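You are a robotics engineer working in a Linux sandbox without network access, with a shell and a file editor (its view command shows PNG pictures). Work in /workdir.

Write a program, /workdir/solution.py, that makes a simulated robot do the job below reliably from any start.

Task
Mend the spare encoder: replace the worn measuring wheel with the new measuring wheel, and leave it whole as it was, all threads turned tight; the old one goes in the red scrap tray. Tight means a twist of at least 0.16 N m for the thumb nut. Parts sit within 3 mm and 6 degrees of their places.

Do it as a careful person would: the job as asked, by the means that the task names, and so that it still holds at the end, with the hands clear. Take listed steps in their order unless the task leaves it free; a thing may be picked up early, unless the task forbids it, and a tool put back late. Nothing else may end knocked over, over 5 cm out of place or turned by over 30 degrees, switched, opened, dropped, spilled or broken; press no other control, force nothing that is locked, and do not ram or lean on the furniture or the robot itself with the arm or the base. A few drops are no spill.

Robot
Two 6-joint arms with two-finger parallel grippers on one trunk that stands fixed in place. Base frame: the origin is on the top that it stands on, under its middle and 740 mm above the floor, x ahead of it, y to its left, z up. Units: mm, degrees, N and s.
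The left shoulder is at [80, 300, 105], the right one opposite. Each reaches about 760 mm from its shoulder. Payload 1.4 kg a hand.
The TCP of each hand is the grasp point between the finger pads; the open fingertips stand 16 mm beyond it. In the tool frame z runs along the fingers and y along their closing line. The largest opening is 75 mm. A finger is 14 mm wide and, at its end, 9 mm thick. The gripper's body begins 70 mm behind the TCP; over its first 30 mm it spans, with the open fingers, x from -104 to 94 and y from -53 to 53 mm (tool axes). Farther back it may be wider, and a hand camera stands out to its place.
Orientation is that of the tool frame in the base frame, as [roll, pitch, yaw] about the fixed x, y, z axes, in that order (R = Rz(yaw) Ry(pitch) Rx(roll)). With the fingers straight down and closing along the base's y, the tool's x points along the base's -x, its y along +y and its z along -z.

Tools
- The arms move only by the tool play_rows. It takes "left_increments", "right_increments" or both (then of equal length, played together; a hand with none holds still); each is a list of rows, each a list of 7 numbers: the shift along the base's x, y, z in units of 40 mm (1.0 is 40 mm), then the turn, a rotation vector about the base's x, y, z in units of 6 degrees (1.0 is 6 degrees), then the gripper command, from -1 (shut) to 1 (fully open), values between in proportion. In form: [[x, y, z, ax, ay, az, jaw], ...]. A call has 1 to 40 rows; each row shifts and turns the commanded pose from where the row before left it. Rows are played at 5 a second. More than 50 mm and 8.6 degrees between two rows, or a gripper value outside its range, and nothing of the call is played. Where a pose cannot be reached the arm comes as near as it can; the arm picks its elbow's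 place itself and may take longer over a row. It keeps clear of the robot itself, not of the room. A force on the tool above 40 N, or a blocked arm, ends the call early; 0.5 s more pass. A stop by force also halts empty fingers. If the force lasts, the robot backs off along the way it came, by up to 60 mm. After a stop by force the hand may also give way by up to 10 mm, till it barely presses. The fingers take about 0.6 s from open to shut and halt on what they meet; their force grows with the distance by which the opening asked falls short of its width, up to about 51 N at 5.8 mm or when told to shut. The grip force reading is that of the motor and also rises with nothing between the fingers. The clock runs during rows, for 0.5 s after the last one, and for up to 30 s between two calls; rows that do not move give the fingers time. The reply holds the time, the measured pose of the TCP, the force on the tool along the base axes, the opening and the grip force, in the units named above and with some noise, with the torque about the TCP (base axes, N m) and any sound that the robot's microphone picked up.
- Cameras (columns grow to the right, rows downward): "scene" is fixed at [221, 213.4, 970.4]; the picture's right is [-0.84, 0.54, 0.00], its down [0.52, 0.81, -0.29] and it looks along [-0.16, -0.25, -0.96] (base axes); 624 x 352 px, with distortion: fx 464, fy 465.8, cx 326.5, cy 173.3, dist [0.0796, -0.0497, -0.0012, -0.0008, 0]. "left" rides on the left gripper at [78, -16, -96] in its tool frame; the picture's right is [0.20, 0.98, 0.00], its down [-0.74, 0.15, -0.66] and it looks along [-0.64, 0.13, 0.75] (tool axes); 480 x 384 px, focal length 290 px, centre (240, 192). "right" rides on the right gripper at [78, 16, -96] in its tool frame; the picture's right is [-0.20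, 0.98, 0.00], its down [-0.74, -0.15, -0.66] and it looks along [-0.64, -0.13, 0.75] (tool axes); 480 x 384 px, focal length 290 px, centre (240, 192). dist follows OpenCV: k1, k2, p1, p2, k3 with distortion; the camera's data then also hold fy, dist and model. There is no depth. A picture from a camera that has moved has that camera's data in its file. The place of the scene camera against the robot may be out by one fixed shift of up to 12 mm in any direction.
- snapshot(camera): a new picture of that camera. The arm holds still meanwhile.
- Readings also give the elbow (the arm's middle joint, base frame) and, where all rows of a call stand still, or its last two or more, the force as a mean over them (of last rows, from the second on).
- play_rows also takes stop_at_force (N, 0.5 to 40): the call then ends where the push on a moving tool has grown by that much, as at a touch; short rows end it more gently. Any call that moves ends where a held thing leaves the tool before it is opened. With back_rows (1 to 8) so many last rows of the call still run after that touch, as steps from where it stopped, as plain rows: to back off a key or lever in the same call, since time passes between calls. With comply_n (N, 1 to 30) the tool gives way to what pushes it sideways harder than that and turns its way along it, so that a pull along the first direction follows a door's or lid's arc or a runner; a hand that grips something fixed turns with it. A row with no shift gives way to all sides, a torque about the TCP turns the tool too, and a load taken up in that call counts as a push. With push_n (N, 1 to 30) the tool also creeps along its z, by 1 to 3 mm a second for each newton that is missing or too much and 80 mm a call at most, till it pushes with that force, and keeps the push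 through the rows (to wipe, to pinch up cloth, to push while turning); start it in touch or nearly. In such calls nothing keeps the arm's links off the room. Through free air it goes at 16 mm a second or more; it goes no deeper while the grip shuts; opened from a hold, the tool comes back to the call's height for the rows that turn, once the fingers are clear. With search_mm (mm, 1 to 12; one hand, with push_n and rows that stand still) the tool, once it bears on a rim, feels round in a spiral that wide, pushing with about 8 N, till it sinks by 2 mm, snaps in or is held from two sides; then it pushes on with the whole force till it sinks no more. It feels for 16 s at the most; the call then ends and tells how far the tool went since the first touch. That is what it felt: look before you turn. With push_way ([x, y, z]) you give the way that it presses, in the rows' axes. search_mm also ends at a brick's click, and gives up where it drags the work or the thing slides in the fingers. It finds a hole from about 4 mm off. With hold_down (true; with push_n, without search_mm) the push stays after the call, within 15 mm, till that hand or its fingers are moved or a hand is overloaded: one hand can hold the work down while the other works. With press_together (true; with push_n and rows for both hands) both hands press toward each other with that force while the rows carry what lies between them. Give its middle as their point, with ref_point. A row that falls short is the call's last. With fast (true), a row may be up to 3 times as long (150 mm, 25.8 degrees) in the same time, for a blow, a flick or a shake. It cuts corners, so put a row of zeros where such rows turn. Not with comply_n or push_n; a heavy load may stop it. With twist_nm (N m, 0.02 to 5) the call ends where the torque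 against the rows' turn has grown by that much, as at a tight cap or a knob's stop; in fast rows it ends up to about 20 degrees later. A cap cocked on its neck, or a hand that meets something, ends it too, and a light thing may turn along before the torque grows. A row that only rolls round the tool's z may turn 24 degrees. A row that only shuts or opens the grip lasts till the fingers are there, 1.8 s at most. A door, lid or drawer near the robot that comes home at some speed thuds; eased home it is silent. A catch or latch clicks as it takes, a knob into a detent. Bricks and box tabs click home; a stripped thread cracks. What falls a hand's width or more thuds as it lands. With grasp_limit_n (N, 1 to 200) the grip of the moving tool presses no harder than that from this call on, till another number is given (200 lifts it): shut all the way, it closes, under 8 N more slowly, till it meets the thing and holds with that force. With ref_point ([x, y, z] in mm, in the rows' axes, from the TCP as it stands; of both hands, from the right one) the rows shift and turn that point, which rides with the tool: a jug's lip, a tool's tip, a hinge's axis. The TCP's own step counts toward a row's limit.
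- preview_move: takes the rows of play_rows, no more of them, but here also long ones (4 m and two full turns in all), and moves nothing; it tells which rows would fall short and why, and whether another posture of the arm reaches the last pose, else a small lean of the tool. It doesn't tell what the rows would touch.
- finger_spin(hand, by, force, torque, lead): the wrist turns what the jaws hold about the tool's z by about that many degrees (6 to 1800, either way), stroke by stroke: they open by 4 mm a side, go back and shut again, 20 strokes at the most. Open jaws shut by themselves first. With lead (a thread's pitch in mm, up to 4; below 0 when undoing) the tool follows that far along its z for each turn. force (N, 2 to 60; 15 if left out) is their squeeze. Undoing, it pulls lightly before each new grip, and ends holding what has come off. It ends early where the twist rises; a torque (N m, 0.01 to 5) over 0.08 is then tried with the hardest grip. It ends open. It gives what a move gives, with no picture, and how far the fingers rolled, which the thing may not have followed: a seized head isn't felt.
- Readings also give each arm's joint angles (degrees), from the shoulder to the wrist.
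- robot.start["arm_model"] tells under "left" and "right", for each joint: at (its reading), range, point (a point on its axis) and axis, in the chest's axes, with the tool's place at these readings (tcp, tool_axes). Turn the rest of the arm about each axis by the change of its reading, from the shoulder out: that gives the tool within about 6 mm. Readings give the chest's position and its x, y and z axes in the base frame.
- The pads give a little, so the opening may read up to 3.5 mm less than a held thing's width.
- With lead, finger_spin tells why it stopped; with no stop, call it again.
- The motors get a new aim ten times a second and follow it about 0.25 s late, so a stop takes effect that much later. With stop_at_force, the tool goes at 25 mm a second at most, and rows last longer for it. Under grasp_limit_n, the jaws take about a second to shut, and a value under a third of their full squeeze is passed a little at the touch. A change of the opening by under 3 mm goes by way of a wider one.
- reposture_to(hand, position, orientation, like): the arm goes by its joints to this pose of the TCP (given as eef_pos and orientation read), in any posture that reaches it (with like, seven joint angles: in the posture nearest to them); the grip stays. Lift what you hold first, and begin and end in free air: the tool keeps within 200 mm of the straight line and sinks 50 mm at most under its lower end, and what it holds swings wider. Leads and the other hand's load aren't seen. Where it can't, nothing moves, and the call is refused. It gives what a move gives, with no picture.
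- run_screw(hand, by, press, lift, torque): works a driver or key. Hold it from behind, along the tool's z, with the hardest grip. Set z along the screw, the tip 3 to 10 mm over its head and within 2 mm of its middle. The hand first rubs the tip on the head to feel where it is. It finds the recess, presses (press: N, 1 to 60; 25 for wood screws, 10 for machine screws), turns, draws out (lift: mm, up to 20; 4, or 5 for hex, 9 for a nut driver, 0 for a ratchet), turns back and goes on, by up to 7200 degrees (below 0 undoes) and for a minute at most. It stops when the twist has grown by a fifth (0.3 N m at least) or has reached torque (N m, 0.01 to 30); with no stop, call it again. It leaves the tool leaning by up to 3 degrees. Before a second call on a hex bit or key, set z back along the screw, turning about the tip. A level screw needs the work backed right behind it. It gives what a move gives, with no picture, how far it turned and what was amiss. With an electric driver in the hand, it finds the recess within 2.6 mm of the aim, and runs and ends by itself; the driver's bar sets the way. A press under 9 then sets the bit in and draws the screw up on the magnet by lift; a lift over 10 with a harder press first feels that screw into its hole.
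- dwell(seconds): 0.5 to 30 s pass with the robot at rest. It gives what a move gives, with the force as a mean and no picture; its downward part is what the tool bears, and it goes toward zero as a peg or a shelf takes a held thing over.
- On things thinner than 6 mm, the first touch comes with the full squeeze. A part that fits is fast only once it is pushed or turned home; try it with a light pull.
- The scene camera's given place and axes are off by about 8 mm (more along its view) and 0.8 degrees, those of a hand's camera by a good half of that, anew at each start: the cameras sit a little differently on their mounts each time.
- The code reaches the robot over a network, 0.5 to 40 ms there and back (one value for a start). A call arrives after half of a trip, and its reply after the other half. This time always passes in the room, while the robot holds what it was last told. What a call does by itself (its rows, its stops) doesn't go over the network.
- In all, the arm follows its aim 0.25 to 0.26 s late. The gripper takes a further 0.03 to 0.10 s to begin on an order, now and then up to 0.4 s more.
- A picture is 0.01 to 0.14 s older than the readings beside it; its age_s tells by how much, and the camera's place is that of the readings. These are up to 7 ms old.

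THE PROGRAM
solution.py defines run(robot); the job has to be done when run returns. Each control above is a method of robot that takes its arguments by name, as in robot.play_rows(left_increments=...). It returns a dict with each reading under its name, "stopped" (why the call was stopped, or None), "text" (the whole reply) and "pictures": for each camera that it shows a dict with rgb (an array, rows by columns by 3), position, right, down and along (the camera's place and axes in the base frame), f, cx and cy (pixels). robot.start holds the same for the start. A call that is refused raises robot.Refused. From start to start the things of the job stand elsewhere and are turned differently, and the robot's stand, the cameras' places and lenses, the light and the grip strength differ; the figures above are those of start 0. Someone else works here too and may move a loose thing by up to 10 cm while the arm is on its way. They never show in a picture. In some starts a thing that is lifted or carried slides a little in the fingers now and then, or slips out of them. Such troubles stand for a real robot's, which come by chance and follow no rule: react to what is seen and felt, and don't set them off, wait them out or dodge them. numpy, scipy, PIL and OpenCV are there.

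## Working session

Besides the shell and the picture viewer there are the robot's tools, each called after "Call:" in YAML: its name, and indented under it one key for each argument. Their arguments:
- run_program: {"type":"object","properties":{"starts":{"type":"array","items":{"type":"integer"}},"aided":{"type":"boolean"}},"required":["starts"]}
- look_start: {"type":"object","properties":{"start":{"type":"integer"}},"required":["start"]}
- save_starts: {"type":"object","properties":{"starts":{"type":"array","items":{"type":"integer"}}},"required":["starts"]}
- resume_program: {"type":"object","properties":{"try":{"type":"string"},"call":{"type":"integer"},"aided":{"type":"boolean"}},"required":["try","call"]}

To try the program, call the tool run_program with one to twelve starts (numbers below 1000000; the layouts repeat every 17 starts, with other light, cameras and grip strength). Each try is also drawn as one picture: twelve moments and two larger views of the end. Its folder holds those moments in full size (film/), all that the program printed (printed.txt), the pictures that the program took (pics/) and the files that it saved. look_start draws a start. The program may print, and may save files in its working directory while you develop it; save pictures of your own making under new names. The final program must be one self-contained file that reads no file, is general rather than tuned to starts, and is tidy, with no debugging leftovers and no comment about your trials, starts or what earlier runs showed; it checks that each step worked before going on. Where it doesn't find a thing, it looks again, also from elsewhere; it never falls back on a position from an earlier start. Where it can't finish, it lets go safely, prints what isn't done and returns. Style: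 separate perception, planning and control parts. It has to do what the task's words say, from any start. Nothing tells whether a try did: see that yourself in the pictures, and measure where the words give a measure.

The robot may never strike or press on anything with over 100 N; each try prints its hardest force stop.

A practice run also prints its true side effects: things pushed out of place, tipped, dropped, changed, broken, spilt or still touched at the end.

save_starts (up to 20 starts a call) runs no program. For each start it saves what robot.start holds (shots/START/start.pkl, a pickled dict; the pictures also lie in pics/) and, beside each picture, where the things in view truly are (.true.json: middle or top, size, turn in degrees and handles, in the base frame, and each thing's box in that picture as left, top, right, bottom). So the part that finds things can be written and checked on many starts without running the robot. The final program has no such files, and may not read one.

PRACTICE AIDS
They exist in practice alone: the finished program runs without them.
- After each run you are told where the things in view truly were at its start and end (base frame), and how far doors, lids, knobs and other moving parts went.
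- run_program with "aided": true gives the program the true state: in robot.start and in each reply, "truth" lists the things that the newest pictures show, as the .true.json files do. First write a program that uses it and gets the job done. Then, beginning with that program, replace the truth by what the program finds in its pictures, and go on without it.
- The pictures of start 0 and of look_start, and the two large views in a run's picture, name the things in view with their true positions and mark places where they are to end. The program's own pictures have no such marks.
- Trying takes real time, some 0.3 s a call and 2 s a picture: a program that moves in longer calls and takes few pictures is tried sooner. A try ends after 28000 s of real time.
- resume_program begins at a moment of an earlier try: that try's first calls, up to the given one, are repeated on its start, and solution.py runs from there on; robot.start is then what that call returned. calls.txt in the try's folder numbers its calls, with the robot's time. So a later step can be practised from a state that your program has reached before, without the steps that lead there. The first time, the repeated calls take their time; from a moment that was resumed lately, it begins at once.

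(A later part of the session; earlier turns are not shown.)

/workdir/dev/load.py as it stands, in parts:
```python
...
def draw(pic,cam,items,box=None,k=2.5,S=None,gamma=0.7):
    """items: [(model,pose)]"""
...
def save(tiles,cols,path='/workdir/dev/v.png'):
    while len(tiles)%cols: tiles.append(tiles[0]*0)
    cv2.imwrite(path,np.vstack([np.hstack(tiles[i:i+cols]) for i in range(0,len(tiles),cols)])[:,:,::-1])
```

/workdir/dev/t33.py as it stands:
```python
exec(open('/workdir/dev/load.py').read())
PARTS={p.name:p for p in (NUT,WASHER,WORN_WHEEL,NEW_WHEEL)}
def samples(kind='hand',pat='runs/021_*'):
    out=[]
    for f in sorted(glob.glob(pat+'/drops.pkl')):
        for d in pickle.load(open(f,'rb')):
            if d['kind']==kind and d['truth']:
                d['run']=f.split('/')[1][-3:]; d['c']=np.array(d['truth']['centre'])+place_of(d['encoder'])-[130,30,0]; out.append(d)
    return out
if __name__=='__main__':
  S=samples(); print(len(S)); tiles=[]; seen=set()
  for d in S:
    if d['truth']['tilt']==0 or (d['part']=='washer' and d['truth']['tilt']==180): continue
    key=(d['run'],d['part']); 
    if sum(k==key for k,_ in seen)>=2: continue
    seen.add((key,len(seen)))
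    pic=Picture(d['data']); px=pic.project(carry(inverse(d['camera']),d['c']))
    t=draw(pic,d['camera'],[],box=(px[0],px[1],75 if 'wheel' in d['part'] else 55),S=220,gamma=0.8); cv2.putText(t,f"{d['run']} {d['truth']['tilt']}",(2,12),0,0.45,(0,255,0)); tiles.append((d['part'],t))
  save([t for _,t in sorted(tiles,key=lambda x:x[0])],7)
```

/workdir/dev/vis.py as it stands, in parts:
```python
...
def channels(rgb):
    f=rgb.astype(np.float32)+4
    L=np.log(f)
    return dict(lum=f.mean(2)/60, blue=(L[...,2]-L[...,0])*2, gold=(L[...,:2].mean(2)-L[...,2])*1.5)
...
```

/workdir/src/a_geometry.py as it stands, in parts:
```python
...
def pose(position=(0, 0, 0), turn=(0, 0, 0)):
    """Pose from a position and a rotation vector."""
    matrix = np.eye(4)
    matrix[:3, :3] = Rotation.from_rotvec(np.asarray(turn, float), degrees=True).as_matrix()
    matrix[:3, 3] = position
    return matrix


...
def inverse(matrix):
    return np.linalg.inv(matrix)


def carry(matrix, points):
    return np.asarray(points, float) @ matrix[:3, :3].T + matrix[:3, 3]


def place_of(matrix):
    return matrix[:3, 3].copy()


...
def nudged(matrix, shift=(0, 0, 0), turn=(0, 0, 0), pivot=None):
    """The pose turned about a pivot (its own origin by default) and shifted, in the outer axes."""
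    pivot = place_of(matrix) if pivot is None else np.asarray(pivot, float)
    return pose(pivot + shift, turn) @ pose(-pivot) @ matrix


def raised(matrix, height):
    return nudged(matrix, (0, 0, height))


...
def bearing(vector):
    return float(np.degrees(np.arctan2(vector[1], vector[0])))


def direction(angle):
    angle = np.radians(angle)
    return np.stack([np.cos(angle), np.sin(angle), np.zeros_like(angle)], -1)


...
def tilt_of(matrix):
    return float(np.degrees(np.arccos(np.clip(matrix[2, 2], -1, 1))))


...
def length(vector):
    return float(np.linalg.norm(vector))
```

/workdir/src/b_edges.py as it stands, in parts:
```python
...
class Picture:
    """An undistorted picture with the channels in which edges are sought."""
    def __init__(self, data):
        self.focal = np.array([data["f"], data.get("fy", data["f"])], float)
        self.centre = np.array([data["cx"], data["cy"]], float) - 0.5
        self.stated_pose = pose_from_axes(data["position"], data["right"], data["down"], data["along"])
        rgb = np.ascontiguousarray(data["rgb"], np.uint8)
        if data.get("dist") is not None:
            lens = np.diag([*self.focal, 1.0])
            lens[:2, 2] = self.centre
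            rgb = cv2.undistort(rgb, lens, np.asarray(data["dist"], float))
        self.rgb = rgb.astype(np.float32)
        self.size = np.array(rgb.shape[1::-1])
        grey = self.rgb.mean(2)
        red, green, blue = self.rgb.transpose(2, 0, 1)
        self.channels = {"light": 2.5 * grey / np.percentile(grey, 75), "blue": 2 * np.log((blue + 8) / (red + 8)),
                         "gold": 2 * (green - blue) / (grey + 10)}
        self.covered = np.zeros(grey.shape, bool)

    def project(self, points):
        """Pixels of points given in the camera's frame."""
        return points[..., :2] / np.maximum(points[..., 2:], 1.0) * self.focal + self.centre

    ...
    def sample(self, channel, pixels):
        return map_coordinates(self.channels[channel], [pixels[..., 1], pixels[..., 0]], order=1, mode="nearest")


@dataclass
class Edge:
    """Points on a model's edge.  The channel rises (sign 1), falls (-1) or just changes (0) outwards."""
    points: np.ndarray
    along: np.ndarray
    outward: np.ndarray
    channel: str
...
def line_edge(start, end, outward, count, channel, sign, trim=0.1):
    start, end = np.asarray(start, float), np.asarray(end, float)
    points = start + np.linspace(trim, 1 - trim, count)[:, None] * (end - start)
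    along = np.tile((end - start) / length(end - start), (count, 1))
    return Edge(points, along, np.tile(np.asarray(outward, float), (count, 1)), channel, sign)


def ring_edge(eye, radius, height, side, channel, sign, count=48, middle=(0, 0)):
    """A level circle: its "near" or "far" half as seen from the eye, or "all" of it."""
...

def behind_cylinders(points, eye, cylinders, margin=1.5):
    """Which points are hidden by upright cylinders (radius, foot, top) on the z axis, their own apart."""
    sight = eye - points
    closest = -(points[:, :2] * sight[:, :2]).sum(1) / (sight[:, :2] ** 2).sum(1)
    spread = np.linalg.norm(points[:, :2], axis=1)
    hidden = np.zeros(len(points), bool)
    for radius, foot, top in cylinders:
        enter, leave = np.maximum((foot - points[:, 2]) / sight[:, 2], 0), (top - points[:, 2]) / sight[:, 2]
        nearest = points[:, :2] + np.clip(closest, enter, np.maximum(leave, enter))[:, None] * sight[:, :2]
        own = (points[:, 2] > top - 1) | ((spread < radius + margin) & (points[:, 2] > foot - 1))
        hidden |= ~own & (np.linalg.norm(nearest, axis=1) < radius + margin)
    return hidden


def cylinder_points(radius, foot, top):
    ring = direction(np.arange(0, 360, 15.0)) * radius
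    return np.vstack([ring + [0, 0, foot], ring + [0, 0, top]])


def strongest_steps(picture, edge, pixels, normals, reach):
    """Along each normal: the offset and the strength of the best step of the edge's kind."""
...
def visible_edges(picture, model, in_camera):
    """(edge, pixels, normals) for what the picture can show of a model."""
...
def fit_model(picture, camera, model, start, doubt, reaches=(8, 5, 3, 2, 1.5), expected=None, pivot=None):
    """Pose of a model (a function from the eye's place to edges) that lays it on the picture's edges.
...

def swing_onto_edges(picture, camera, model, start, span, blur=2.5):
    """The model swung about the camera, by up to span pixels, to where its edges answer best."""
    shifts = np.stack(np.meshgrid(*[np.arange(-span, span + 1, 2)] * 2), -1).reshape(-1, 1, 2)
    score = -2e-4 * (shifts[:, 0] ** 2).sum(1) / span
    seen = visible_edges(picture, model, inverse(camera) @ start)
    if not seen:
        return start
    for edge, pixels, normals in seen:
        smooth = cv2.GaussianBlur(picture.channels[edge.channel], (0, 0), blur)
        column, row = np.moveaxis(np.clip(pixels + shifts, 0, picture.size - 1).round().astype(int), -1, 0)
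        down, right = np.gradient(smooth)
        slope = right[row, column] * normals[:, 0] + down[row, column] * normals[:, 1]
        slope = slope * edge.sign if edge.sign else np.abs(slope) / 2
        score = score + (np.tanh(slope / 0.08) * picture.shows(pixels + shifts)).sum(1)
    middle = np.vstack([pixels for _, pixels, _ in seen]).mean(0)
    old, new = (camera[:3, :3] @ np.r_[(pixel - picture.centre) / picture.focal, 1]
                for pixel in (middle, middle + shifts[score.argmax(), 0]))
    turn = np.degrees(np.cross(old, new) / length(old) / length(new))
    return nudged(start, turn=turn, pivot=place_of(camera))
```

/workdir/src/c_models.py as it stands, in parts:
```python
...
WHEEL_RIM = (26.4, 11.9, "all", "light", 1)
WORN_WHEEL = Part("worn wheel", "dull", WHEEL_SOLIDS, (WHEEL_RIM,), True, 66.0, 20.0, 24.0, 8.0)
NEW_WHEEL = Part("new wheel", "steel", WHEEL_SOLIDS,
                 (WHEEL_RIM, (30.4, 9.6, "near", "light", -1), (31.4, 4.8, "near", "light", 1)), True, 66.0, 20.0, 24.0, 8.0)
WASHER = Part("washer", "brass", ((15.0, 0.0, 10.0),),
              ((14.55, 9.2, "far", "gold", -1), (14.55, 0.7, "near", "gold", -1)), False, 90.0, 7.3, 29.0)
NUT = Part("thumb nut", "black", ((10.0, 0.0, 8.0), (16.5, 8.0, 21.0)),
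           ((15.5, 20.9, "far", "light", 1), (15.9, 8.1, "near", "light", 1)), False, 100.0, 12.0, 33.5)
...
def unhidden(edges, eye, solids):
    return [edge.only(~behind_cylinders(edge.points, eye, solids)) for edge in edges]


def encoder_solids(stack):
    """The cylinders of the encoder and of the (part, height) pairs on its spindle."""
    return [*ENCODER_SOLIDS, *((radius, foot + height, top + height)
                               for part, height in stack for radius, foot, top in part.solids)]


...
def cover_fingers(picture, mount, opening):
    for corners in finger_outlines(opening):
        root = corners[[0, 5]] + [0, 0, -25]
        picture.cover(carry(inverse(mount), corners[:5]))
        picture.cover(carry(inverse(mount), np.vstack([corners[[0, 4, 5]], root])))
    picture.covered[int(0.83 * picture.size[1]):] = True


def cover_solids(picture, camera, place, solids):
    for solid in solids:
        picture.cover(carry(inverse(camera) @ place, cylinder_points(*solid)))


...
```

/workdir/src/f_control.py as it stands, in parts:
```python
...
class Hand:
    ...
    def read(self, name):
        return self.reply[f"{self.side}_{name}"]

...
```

View /workdir/dev/v.png

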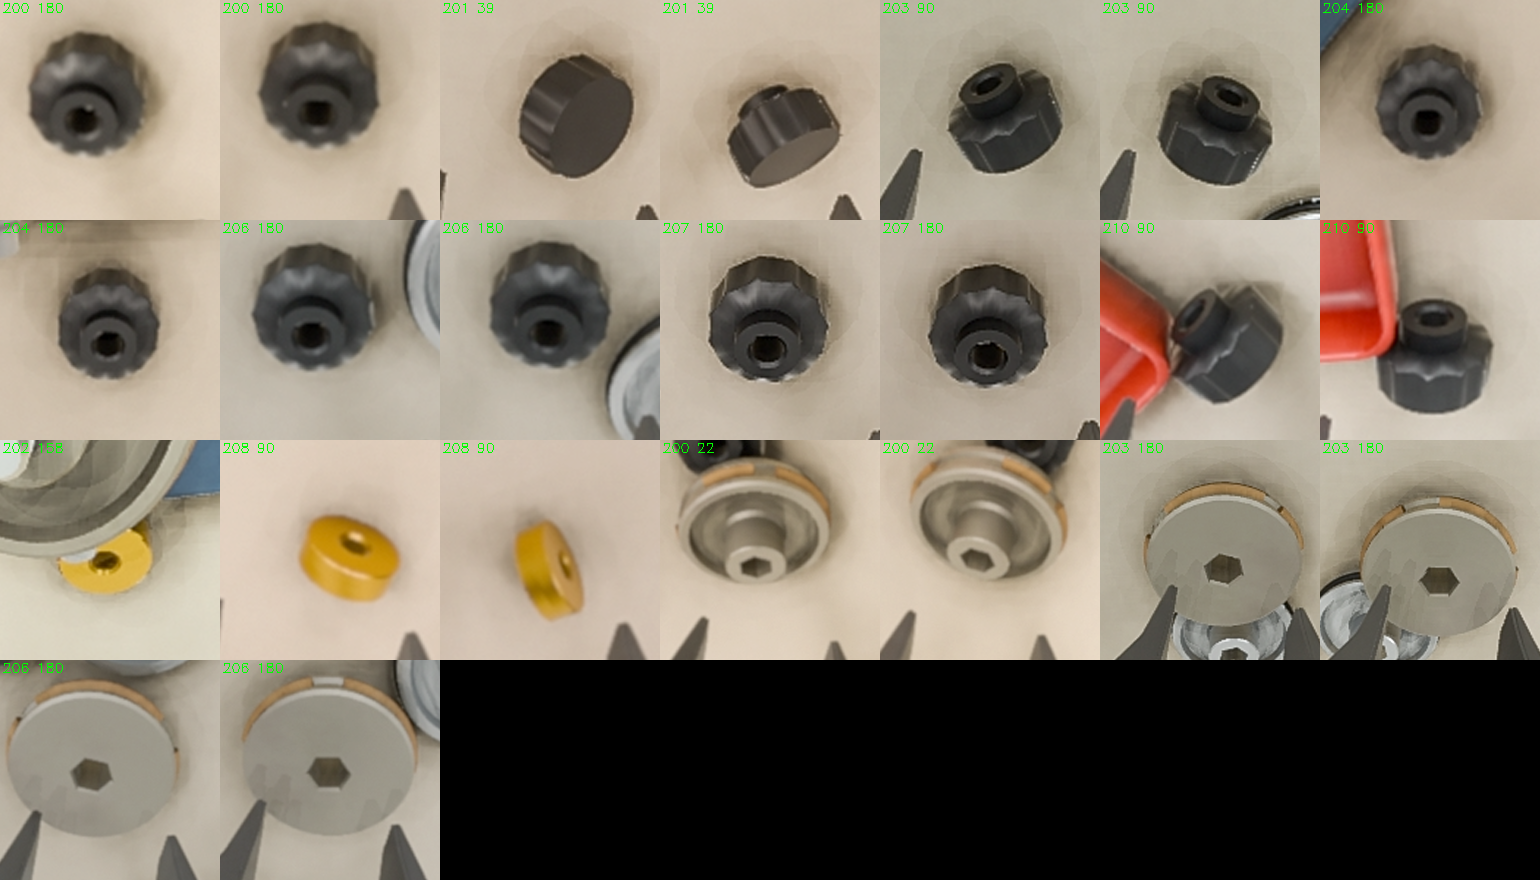

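```bash
cd /workdir && rm -rf src_v2 && cp -r src src_v2 && python3 - <<'EOF'
def sub(p,a,b,n=1):
    s=open(p).read(); assert s.count(a)>=1,(p,a); open(p,'w').write(s.replace(a,b))
sub('src/b_edges.py','''        self.channels = {"light": 2.5 * grey / np.percentile(grey, 75), "blue": 2 * np.log((blue + 8) / (red + 8)),
                         "gold": 2 * (green - blue) / (grey + 10)}
        self.covered = np.zeros(grey.shape, bool)
''','''        self.channels = {"light": 2.5 * grey / np.percentile(grey, 75), "shade": np.log(grey + 10),
                         "blue": 2 * np.log((blue + 8) / (red + 8)), "gold": 2 * (green - blue) / (grey + 10)}
        self.covered = np.zeros(grey.shape, bool)
        self._slopes = {}
''')
sub('src/b_edges.py','''order=1, mode="nearest")
''','''order=1, mode="nearest")

    def slopes(self, channel, blur):
        """How a blurred channel rises to the right and downwards."""
        if (channel, blur) not in self._slopes:
            smooth = cv2.GaussianBlur(self.channels[channel], (0, 0), blur)
            self._slopes[channel, blur] = np.gradient(smooth)[::-1]
        return self._slopes[channel, blur]
''')
sub('src/b_edges.py','''        smooth = cv2.GaussianBlur(picture.channels[edge.channel], (0, 0), blur)
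''','')
sub('src/b_edges.py','''        down, right = np.gradient(smooth)
''','''        right, down = picture.slopes(edge.channel, blur)
''')
sub('src/b_edges.py','''        enter, leave = np.maximum((foot - points[:, 2]) / sight[:, 2], 0), (top - points[:, 2]) / sight[:, 2]
        nearest = points[:, :2] + np.clip(closest, enter, np.maximum(leave, enter))[:, None] * sight[:, :2]
        own = (points[:, 2] > top - 1) | ((spread < radius + margin) & (points[:, 2] > foot - 1))
        hidden |= ~own & (np.linalg.norm(nearest, axis=1) < radius + margin)
''','''        enter, leave = np.sort([(level - points[:, 2]) / (sight[:, 2] + 1e-9) for level in (foot, top)], axis=0).clip(0)
        nearest = points[:, :2] + np.clip(closest, enter, leave)[:, None] * sight[:, :2]
        own = (spread < radius + margin) & (points[:, 2] > foot - 1) & (points[:, 2] < top + 1)
        hidden |= ~own & (leave * np.abs(sight[:, 2]) > 1) & (np.linalg.norm(nearest, axis=1) < radius + margin)
''')
sub('src/b_edges.py','''def behind_cylinders(''','''def outline_edges(eye, radius, foot, top, channel, sign):
    """The outline of an upright cylinder, wherever the eye is."""
    edges = []
    for height, facing in ((top, 1), (foot, -1)):
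        side = "far" if (eye[2] - height) * facing > 0 else "near"
        edges.append(ring_edge(eye, radius, height, side, channel, sign, int(1.5 * radius) + 16))
        edges[-1].outward[:, 2] = facing
    if length(eye[:2]) > radius:
        grazing = np.degrees(np.arccos(radius / length(eye[:2])))
        for outward in direction(bearing(eye) + np.array([-grazing, grazing])):
            ends = [radius * outward + [0, 0, height] for height in (foot, top)]
            edges.append(line_edge(*ends, outward, 3, channel, sign, 0.2))
    return edges


def behind_cylinders(''')
sub('src/b_edges.py','''def swing_onto_edges(''','''def agreement(picture, camera, model, place, tolerance):
    """For each visible point of a model, from 0 to 1, how clearly an edge runs there."""
    steps = [strongest_steps(picture, *seen, 2 * tolerance + 0.5 if tolerance > 0.5 else 1.0)
             for seen in visible_edges(picture, model, inverse(camera) @ place)]
    return np.concatenate([np.zeros(0)] + [np.minimum(strength / 0.3, 1) * np.exp(-(offset / tolerance) ** 2)
                                           for offset, strength in steps])


def swing_onto_edges(''')
EOF
cat > dev/t34.py <<'EOF'
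__name__='x'; exec(open('/workdir/dev/t33.py').read())
import time
SHAPES={'thumb nut':([(9.5,0.3,7,'shade',1),(16.2,8.8,20.5,'shade',1)],[(4.3,0,-1,'shade',1)]),
        'washer':([(14.7,0.7,9.3,'gold',-1)],[(4.3,0,-1,'light',1),(4.3,10,1,'light',1)]),
        'worn wheel':([(30.6,0.3,11.7,'light',0),(11.8,12,23.7,'light',0)],[(26.4,11.9,1,'light',1),(6.3,24,1,'light',1),(6.3,0,-1,'light',1)])}
SHAPES['new wheel']=SHAPES['worn wheel']
def any_way_model(part):
    outl,marks=SHAPES[part.name]
    def model(eye):
        edges=[e for c in outl for e in outline_edges(eye,*c)]
        edges+=[ring_edge(eye,r,h,'all',ch,s,int(1.5*r)+10) for r,h,f,ch,s in marks if (eye[2]-h)*f>0.25*length(eye)]
        return unhidden(edges,eye,part.solids)
    return model
def lowest(part,place): return min(carry(place,cylinder_points(*s))[:,2].min() for s in part.solids)
def resting(part,place,tilt,towards):
    p=pose(place,tilt*direction(towards+90))@pose((0,0,-part.height/2))
    return raised(p,place[2]-lowest(part,p))
def find_lying(pic,cam,part,place,span=44):
    model=any_way_model(part); res=[]
    atts=[(0,0),(180,0)]+[(t,a) for t in (30,60,90,120,150) for a in range(0,360,30 if t==90 else 45)]
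    starts=[]
    for t,a in atts:
        if part is WASHER and (t>90 or (t==90 and a>=180)): continue
        e=resting(part,place,t,a); mid=carry(e,(0,0,part.height/2))
        s=swing_onto_edges(pic,cam,model,e,span,2.0)
        m2=carry(s,(0,0,part.height/2)); eye=place_of(cam); m2=eye+(m2-eye)*(mid[2]-eye[2])/(m2[2]-eye[2])
        e=nudged(e,m2-mid)
        f=fit_model(pic,cam,model,e,(10,10,5,15,15,15),(8,5,3,2),e,m2)
        ag=agreement(pic,cam,model,f.pose,1.2)
        low=lowest(part,f.pose)-place[2]
        res.append(((ag-0.35).sum()-0.1*max(abs(low)-3,0)**2*(1 if low<0 else 0.3),ag.mean() if len(ag) else 0,f.pose,low))
    return sorted(res,key=lambda r:-r[0])
if len(sys.argv)>1:
  S=samples(); tiles=[]; rng=np.random.default_rng(0)
  for d in S:
    if sys.argv[1] not in d['part']: continue
    part=PARTS[d['part']]; pic=Picture(d['data']); cover_fingers(pic,d['mount'],d['opening']); cam=d['camera']
    cover_solids(pic,cam,d['encoder'],encoder_solids([(PARTS[n],z) for n,z in d['stack']]))
    t0=time.time(); R=find_lying(pic,cam,part,d['c']*[1,1,0]+np.r_[rng.normal(0,6,2),0]); b=R[0]
    other=[r for r in R if abs(r[2][:3,2]@b[2][:3,2] if part is WASHER else max(r[2][:3,2]@b[2][:3,2],0))<0.9][0]
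    print(d['run'],d['truth']['tilt'],'-> %.0f az %.0f'%(tilt_of(b[2]),bearing(b[2][:3,2])),'score %.1f share %.2f low %.1f'%(b[0],b[1],b[3]),(carry(b[2],(0,0,part.height/2))-d['c']).round(1),'| next %.0f %.1f'%(tilt_of(other[2]),other[0]),'%.1fs'%(time.time()-t0))
    px=pic.project(carry(inverse(cam),d['c']))
    t=draw(pic,cam,[(any_way_model(part),b[2])],box=(px[0],px[1],75 if 'wheel' in d['part'] else 50),S=250,gamma=0.6); cv2.putText(t,f"{d['run']} {d['truth']['tilt']}",(2,12),0,0.45,(0,255,0)); tiles.append(t)
  save(tiles,6)
EOF
python3 dev/t34.py nut
```

```text
200 180 -> 177 az 136 score 15.2 share 0.52 low -2.7 [-3.9 -5.9 -2.2] | next 4 10.9 4.6s
200 180 -> 179 az -100 score 19.7 share 0.57 low -3.3 [-1.7 -3.6 -3.5] | next 1 15.1 4.6s
200 180 -> 175 az 105 score 21.8 share 0.60 low -3.2 [-5.3 -6.3 -2.4] | next 2 17.2 4.6s
201 39 -> 35 az 54 score 25.4 share 0.91 low -4.9 [ 5.7  2.3 -3.6] | next 71 21.8 4.6s
201 39 -> 34 az 55 score 21.9 share 0.73 low -5.6 [ 9.7  3.9 -4.3] | next 76 11.6 4.6s
201 39 -> 35 az 69 score 24.7 share 0.89 low -4.4 [ 3.8  2.4 -3.1] | next 46 21.6 4.7s
203 90 -> 92 az -11 score 23.3 share 0.62 low -4.9 [ 5.1  0.6 -5.1] | next 77 17.8 4.5s
203 90 -> 92 az -11 score 22.2 share 0.61 low -5.6 [ 8.   3.7 -5.6] | next 16 18.7 4.6s
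203 90 -> 62 az 7 score 21.1 share 0.70 low -5.1 [ 4.6 -1.3 -6.4] | next 89 19.0 4.6s
204 180 -> 178 az 74 score 21.3 share 0.58 low -3.8 [ 0.7 -2.  -3.6] | next 2 15.4 4.5s
204 180 -> 176 az -92 score 19.7 share 0.56 low -4.1 [ 2.2 -0.5 -3.4] | next 2 15.7 4.5s
204 180 -> 175 az 157 score 17.5 share 0.54 low -3.6 [-0.4 -2.2 -2.8] | next 24 15.9 4.6s
206 180 -> 176 az 145 score 17.4 share 0.55 low -3.5 [-4.3 -3.6 -3. ] | next 1 16.7 4.6s
206 180 -> 177 az -118 score 19.9 share 0.58 low -1.1 [-3.8 -1.3 -0.8] | next 3 17.3 4.3s
206 180 -> 5 az -93 score 16.9 share 0.75 low -6.9 [-6.3 -1.6 -6.6] | next 176 15.9 4.3s
207 180 -> 175 az -75 score 22.7 share 0.60 low -3.4 [ 0.7 -1.3 -2.5] | next 1 14.9 4.8s
207 180 -> 175 az -10 score 26.7 share 0.65 low -3.2 [ 3.6  0.1 -2.3] | next 3 17.1 4.3s
207 180 -> 175 az -75 score 23.2 share 0.61 low -2.5 [ 0.1 -0.6 -1.7] | next 2 17.6 4.5s
209 0 -> 6 az -155 score 24.0 share 0.90 low -6.7 [ 4.8  0.6 -6.2] | next 28 22.5 4.6s
209 0 -> 5 az 115 score 24.2 share 0.89 low -5.6 [ 6.6  2.2 -5.3] | next 32 23.6 4.5s
209 0 -> 4 az 29 score 22.3 share 0.87 low -6.9 [ 2.  -1.2 -6.8] | next 30 22.3 4.6s
210 90 -> 92 az -6 score 24.2 share 0.63 low -4.9 [ 5.6 -2.7 -5.1] | next 78 17.3 4.2s
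210 90 -> 92 az -3 score 18.5 share 0.57 low -4.4 [ 9.3  0.3 -4.5] | next 5 15.0 4.3s
210 90 -> 93 az -7 score 12.5 share 0.53 low -1.7 [ 2.4 -1.6 -1.6] | next 70 -0.5 4.4s
211 0 -> 4 az -161 score 22.9 share 0.85 low -4.5 [ 2.  -0.1 -4.3] | next 32 20.9 4.4s
211 0 -> 33 az 170 score 20.7 share 0.88 low -3.7 [ 5.2  1.5 -0.5] | next 6 19.6 4.5s
```

View /workdir/dev/v.png

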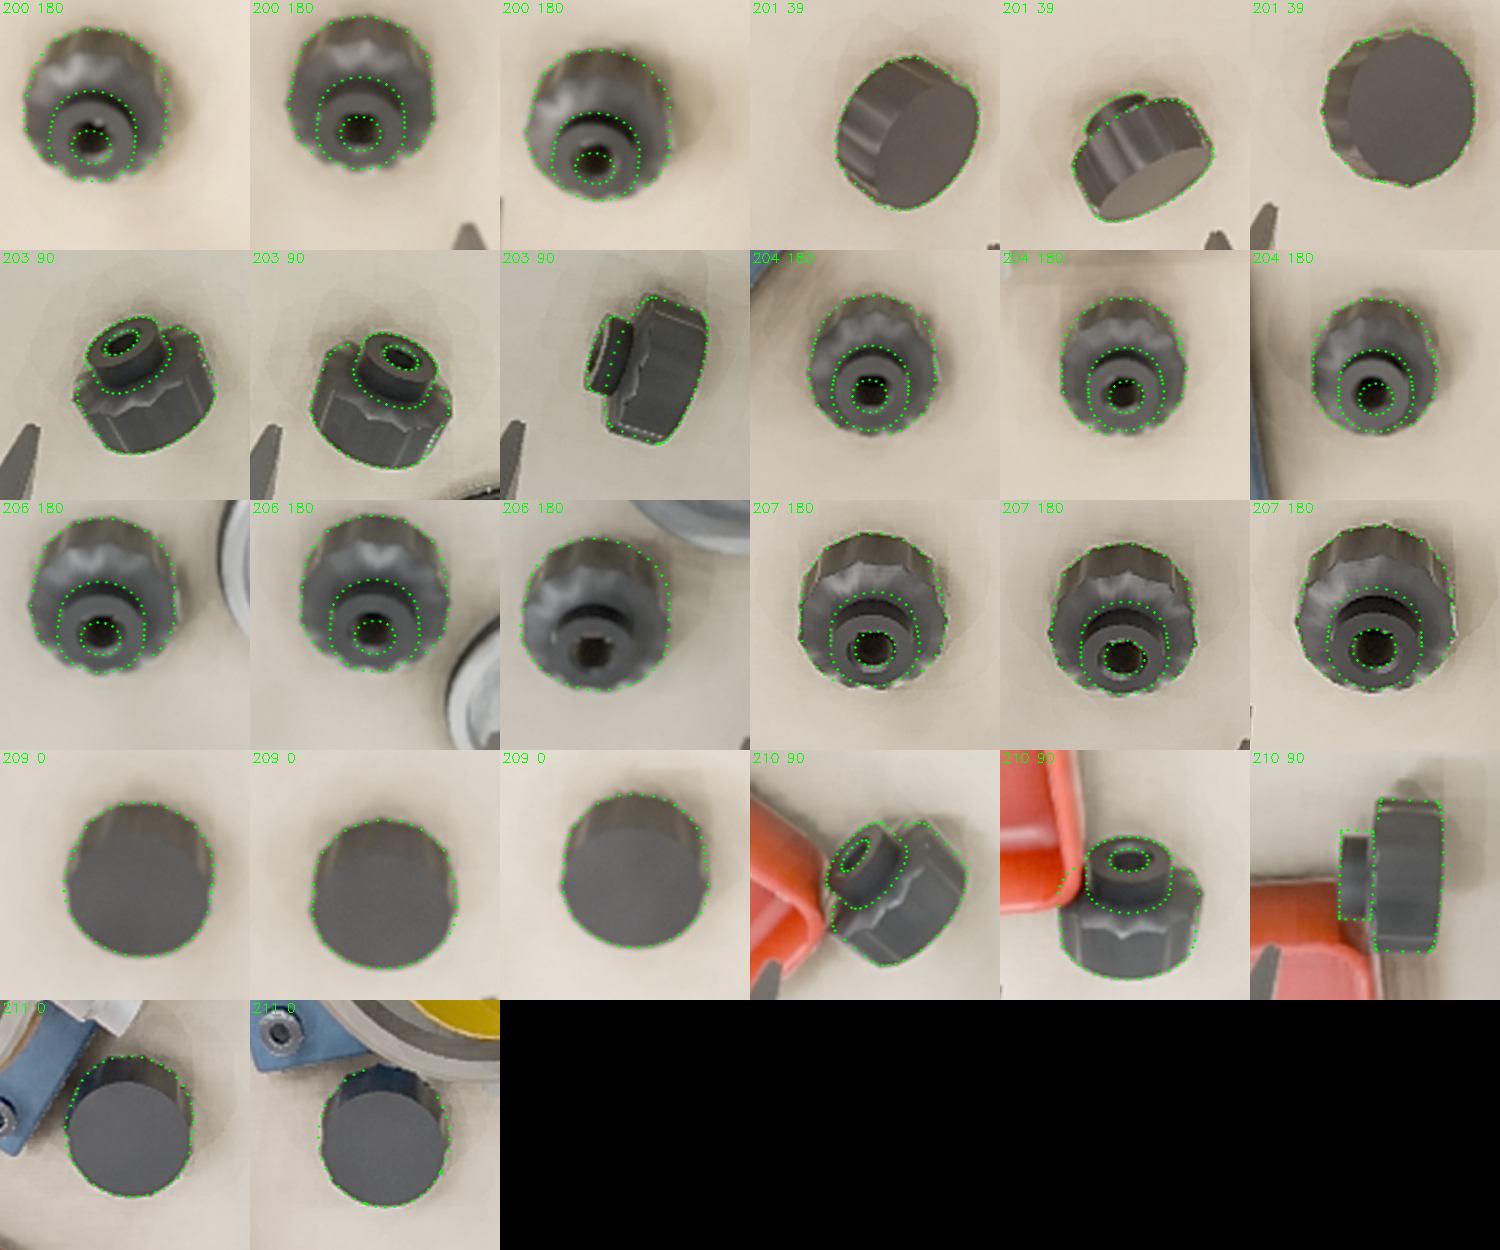

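```bash
cd /workdir && (python3 dev/t34.py washer > /tmp/w.txt; cp dev/v.png dev/v1.png) && python3 dev/t34.py wheel && cat /tmp/w.txt
```

```text
200 22 -> 22 az -17 score 40.2 share 0.60 low -3.6 [-4.4 -5.1 -3.8] | next 147 1.3 6.4s
200 22 -> 22 az -17 score 32.1 share 0.55 low -3.4 [-3.4 -3.2 -3.6] | next 174 -1.9 6.2s
200 22 -> 22 az -18 score 47.0 share 0.63 low -4.5 [-5.3 -5.6 -4.4] | next 152 3.5 6.0s
202 0 -> 1 az -88 score 58.5 share 0.69 low -3.6 [-2.4 -2.6 -3.2] | next 174 14.4 6.0s
202 0 -> 1 az -97 score 60.0 share 0.70 low -4.3 [ 0.1 -1.1 -3.7] | next 173 14.7 6.1s
202 0 -> 1 az -60 score 54.8 share 0.67 low -4.1 [-4.  -1.2 -3.7] | next 179 12.0 6.0s
203 0 -> 1 az -76 score 62.4 share 0.71 low -4.0 [ 4.3  3.8 -3.6] | next 150 8.9 6.1s
203 0 -> 1 az -96 score 57.9 share 0.68 low -4.5 [ 6.6  6.  -3.7] | next 177 14.7 6.1s
203 0 -> 0 az -53 score 60.3 share 0.70 low -3.3 [ 3.5  3.5 -3.1] | next 179 14.1 6.1s
203 180 -> 177 az 76 score 11.5 share 0.49 low -7.3 [ 7.6  2.6 -6.7] | next 119 8.7 5.9s
203 180 -> 179 az 91 score 15.3 share 0.51 low -5.7 [ 8.6  6.8 -5.5] | next 119 12.0 5.8s
203 180 -> 178 az 93 score 16.9 share 0.53 low -5.7 [ 5.6  2.  -5.3] | next 121 11.9 5.4s
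206 0 -> 0 az -147 score 56.0 share 0.67 low 0.3 [-7.7 -4.1  0.5] | next 170 8.5 5.0s
206 0 -> 0 az -126 score 56.4 share 0.67 low -0.3 [-6.4 -3.  -0.2] | next 175 12.6 4.7s
206 0 -> 0 az -168 score 55.5 share 0.67 low 0.2 [-8.  -4.2  0.3] | next 176 13.1 4.2s
206 180 -> 179 az 126 score 12.6 share 0.48 low -3.4 [-5.1 -5.2 -3.1] | next 122 1.3 5.0s
206 180 -> 178 az -77 score 14.2 share 0.49 low -4.4 [-3.2 -1.7 -4. ] | next 123 3.6 4.8s
206 180 -> 179 az -151 score 13.8 share 0.49 low -4.3 [-5.8 -5.7 -4.1] | next 122 3.9 5.0s
207 0 -> 1 az -176 score 42.3 share 0.63 low 17.8 [ 1.3 -0.8 -2.9] | next 60 11.9 4.6s
207 0 -> 167 az 14 score 13.4 share 0.49 low 2.3 [ 17.2   2.6 -16.3] | next 1 8.7 4.1s
207 0 -> 168 az 123 score 11.6 share 0.53 low -11.2 [  0.6 -13.3 -30. ] | next 10 10.5 4.2s
208 0 -> 0 az -79 score 55.4 share 0.67 low -4.9 [ 5.4  2.  -4.7] | next 175 12.5 4.3s
208 0 -> 1 az -75 score 57.0 share 0.68 low -5.2 [ 9.1  4.2 -4.8] | next 146 11.0 4.6s
208 0 -> 1 az -73 score 56.0 share 0.67 low -4.2 [ 2.9  2.4 -3.9] | next 179 11.4 4.2s
210 0 -> 1 az -27 score 58.3 share 0.69 low -4.1 [ 9.9  2.5 -3.7] | next 176 12.0 4.7s
210 0 -> 1 az -51 score 58.2 share 0.68 low -3.4 [11.8  5.  -3. ] | next 172 9.9 5.0s
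210 0 -> 1 az -24 score 59.1 share 0.69 low -4.6 [ 8.7  1.6 -4.1] | next 178 10.8 4.9s
210 0 -> 0 az -91 score 50.3 share 0.64 low -3.1 [ 8.1  0.3 -2.9] | next 177 11.2 5.6s
210 0 -> 0 az 42 score 51.7 share 0.65 low -2.3 [10.2  2.8 -2.2] | next 172 10.6 5.8s
210 0 -> 0 az -176 score 57.5 share 0.68 low -2.7 [ 7.1 -0.2 -2.6] | next 177 13.1 5.8s
201 180 -> 3 az 146 score 32.8 share 0.91 low -5.2 [ 5.4 -0.1 -4.4] | next 42 10.3 1.6s
201 180 -> 5 az -168 score 33.7 share 0.92 low -5.0 [ 9.4  1.8 -3.8] | next 38 9.9 1.7s
201 180 -> 2 az 90 score 33.3 share 0.91 low -3.7 [ 3.1 -0.3 -3.1] | next 68 10.5 1.7s
202 158 -> 16 az -6 score 13.5 share 0.97 low 4.2 [-2.6 -1.8  3.2] | next 105 10.7 1.4s
203 0 -> 4 az 120 score 33.1 share 0.90 low -3.9 [ 2.4 -0.7 -2.8] | next 45 13.3 1.6s
203 0 -> 6 az -169 score 33.5 share 0.91 low -4.6 [ 6.2  1.7 -3.2] | next 38 11.6 1.7s
203 0 -> 4 az 93 score 35.0 share 0.93 low -2.5 [ 1.5 -0.4 -1.5] | next 47 11.8 1.6s
204 0 -> 4 az 128 score 31.3 share 0.90 low -6.9 [ 0.7 -1.3 -5.7] | next 48 10.2 1.7s
204 0 -> 4 az -180 score 30.0 share 0.87 low -6.5 [ 1.9  0.1 -5.5] | next 39 13.8 1.7s
204 0 -> 5 az 91 score 30.4 share 0.89 low -7.7 [-1.1 -2.2 -6.6] | next 39 10.1 1.7s
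208 90 -> 92 az -28 score 18.2 share 0.85 low -13.7 [ 11.2   3.6 -12.6] | next 29 14.3 1.7s
208 90 -> 89 az 153 score 25.5 share 0.89 low -11.1 [ 11.9   8.2 -10. ] | next 61 13.3 1.7s
208 90 -> 88 az 151 score 22.0 share 0.89 low -13.1 [  7.4   1.4 -12. ] | next 35 18.6 1.6s
210 0 -> 4 az -125 score 26.3 share 0.81 low -6.4 [12.6  5.4 -5.2] | next 30 11.8 1.8s
210 0 -> 4 az -117 score 29.4 share 0.86 low -6.4 [13.8  8.7 -5.2] | next 30 12.9 1.7s
210 0 -> 3 az 114 score 28.2 share 0.84 low -6.5 [11.5  4.  -5.8] | next 76 5.0 1.7s
211 180 -> 6 az 98 score 30.2 share 0.86 low -4.1 [-1.3 -3.  -2.6] | next 37 14.6 2.1s
211 180 -> 8 az 65 score 27.1 share 0.80 low -0.2 [-2.9 -2.8  1.7] | next 53 18.1 1.7s
```

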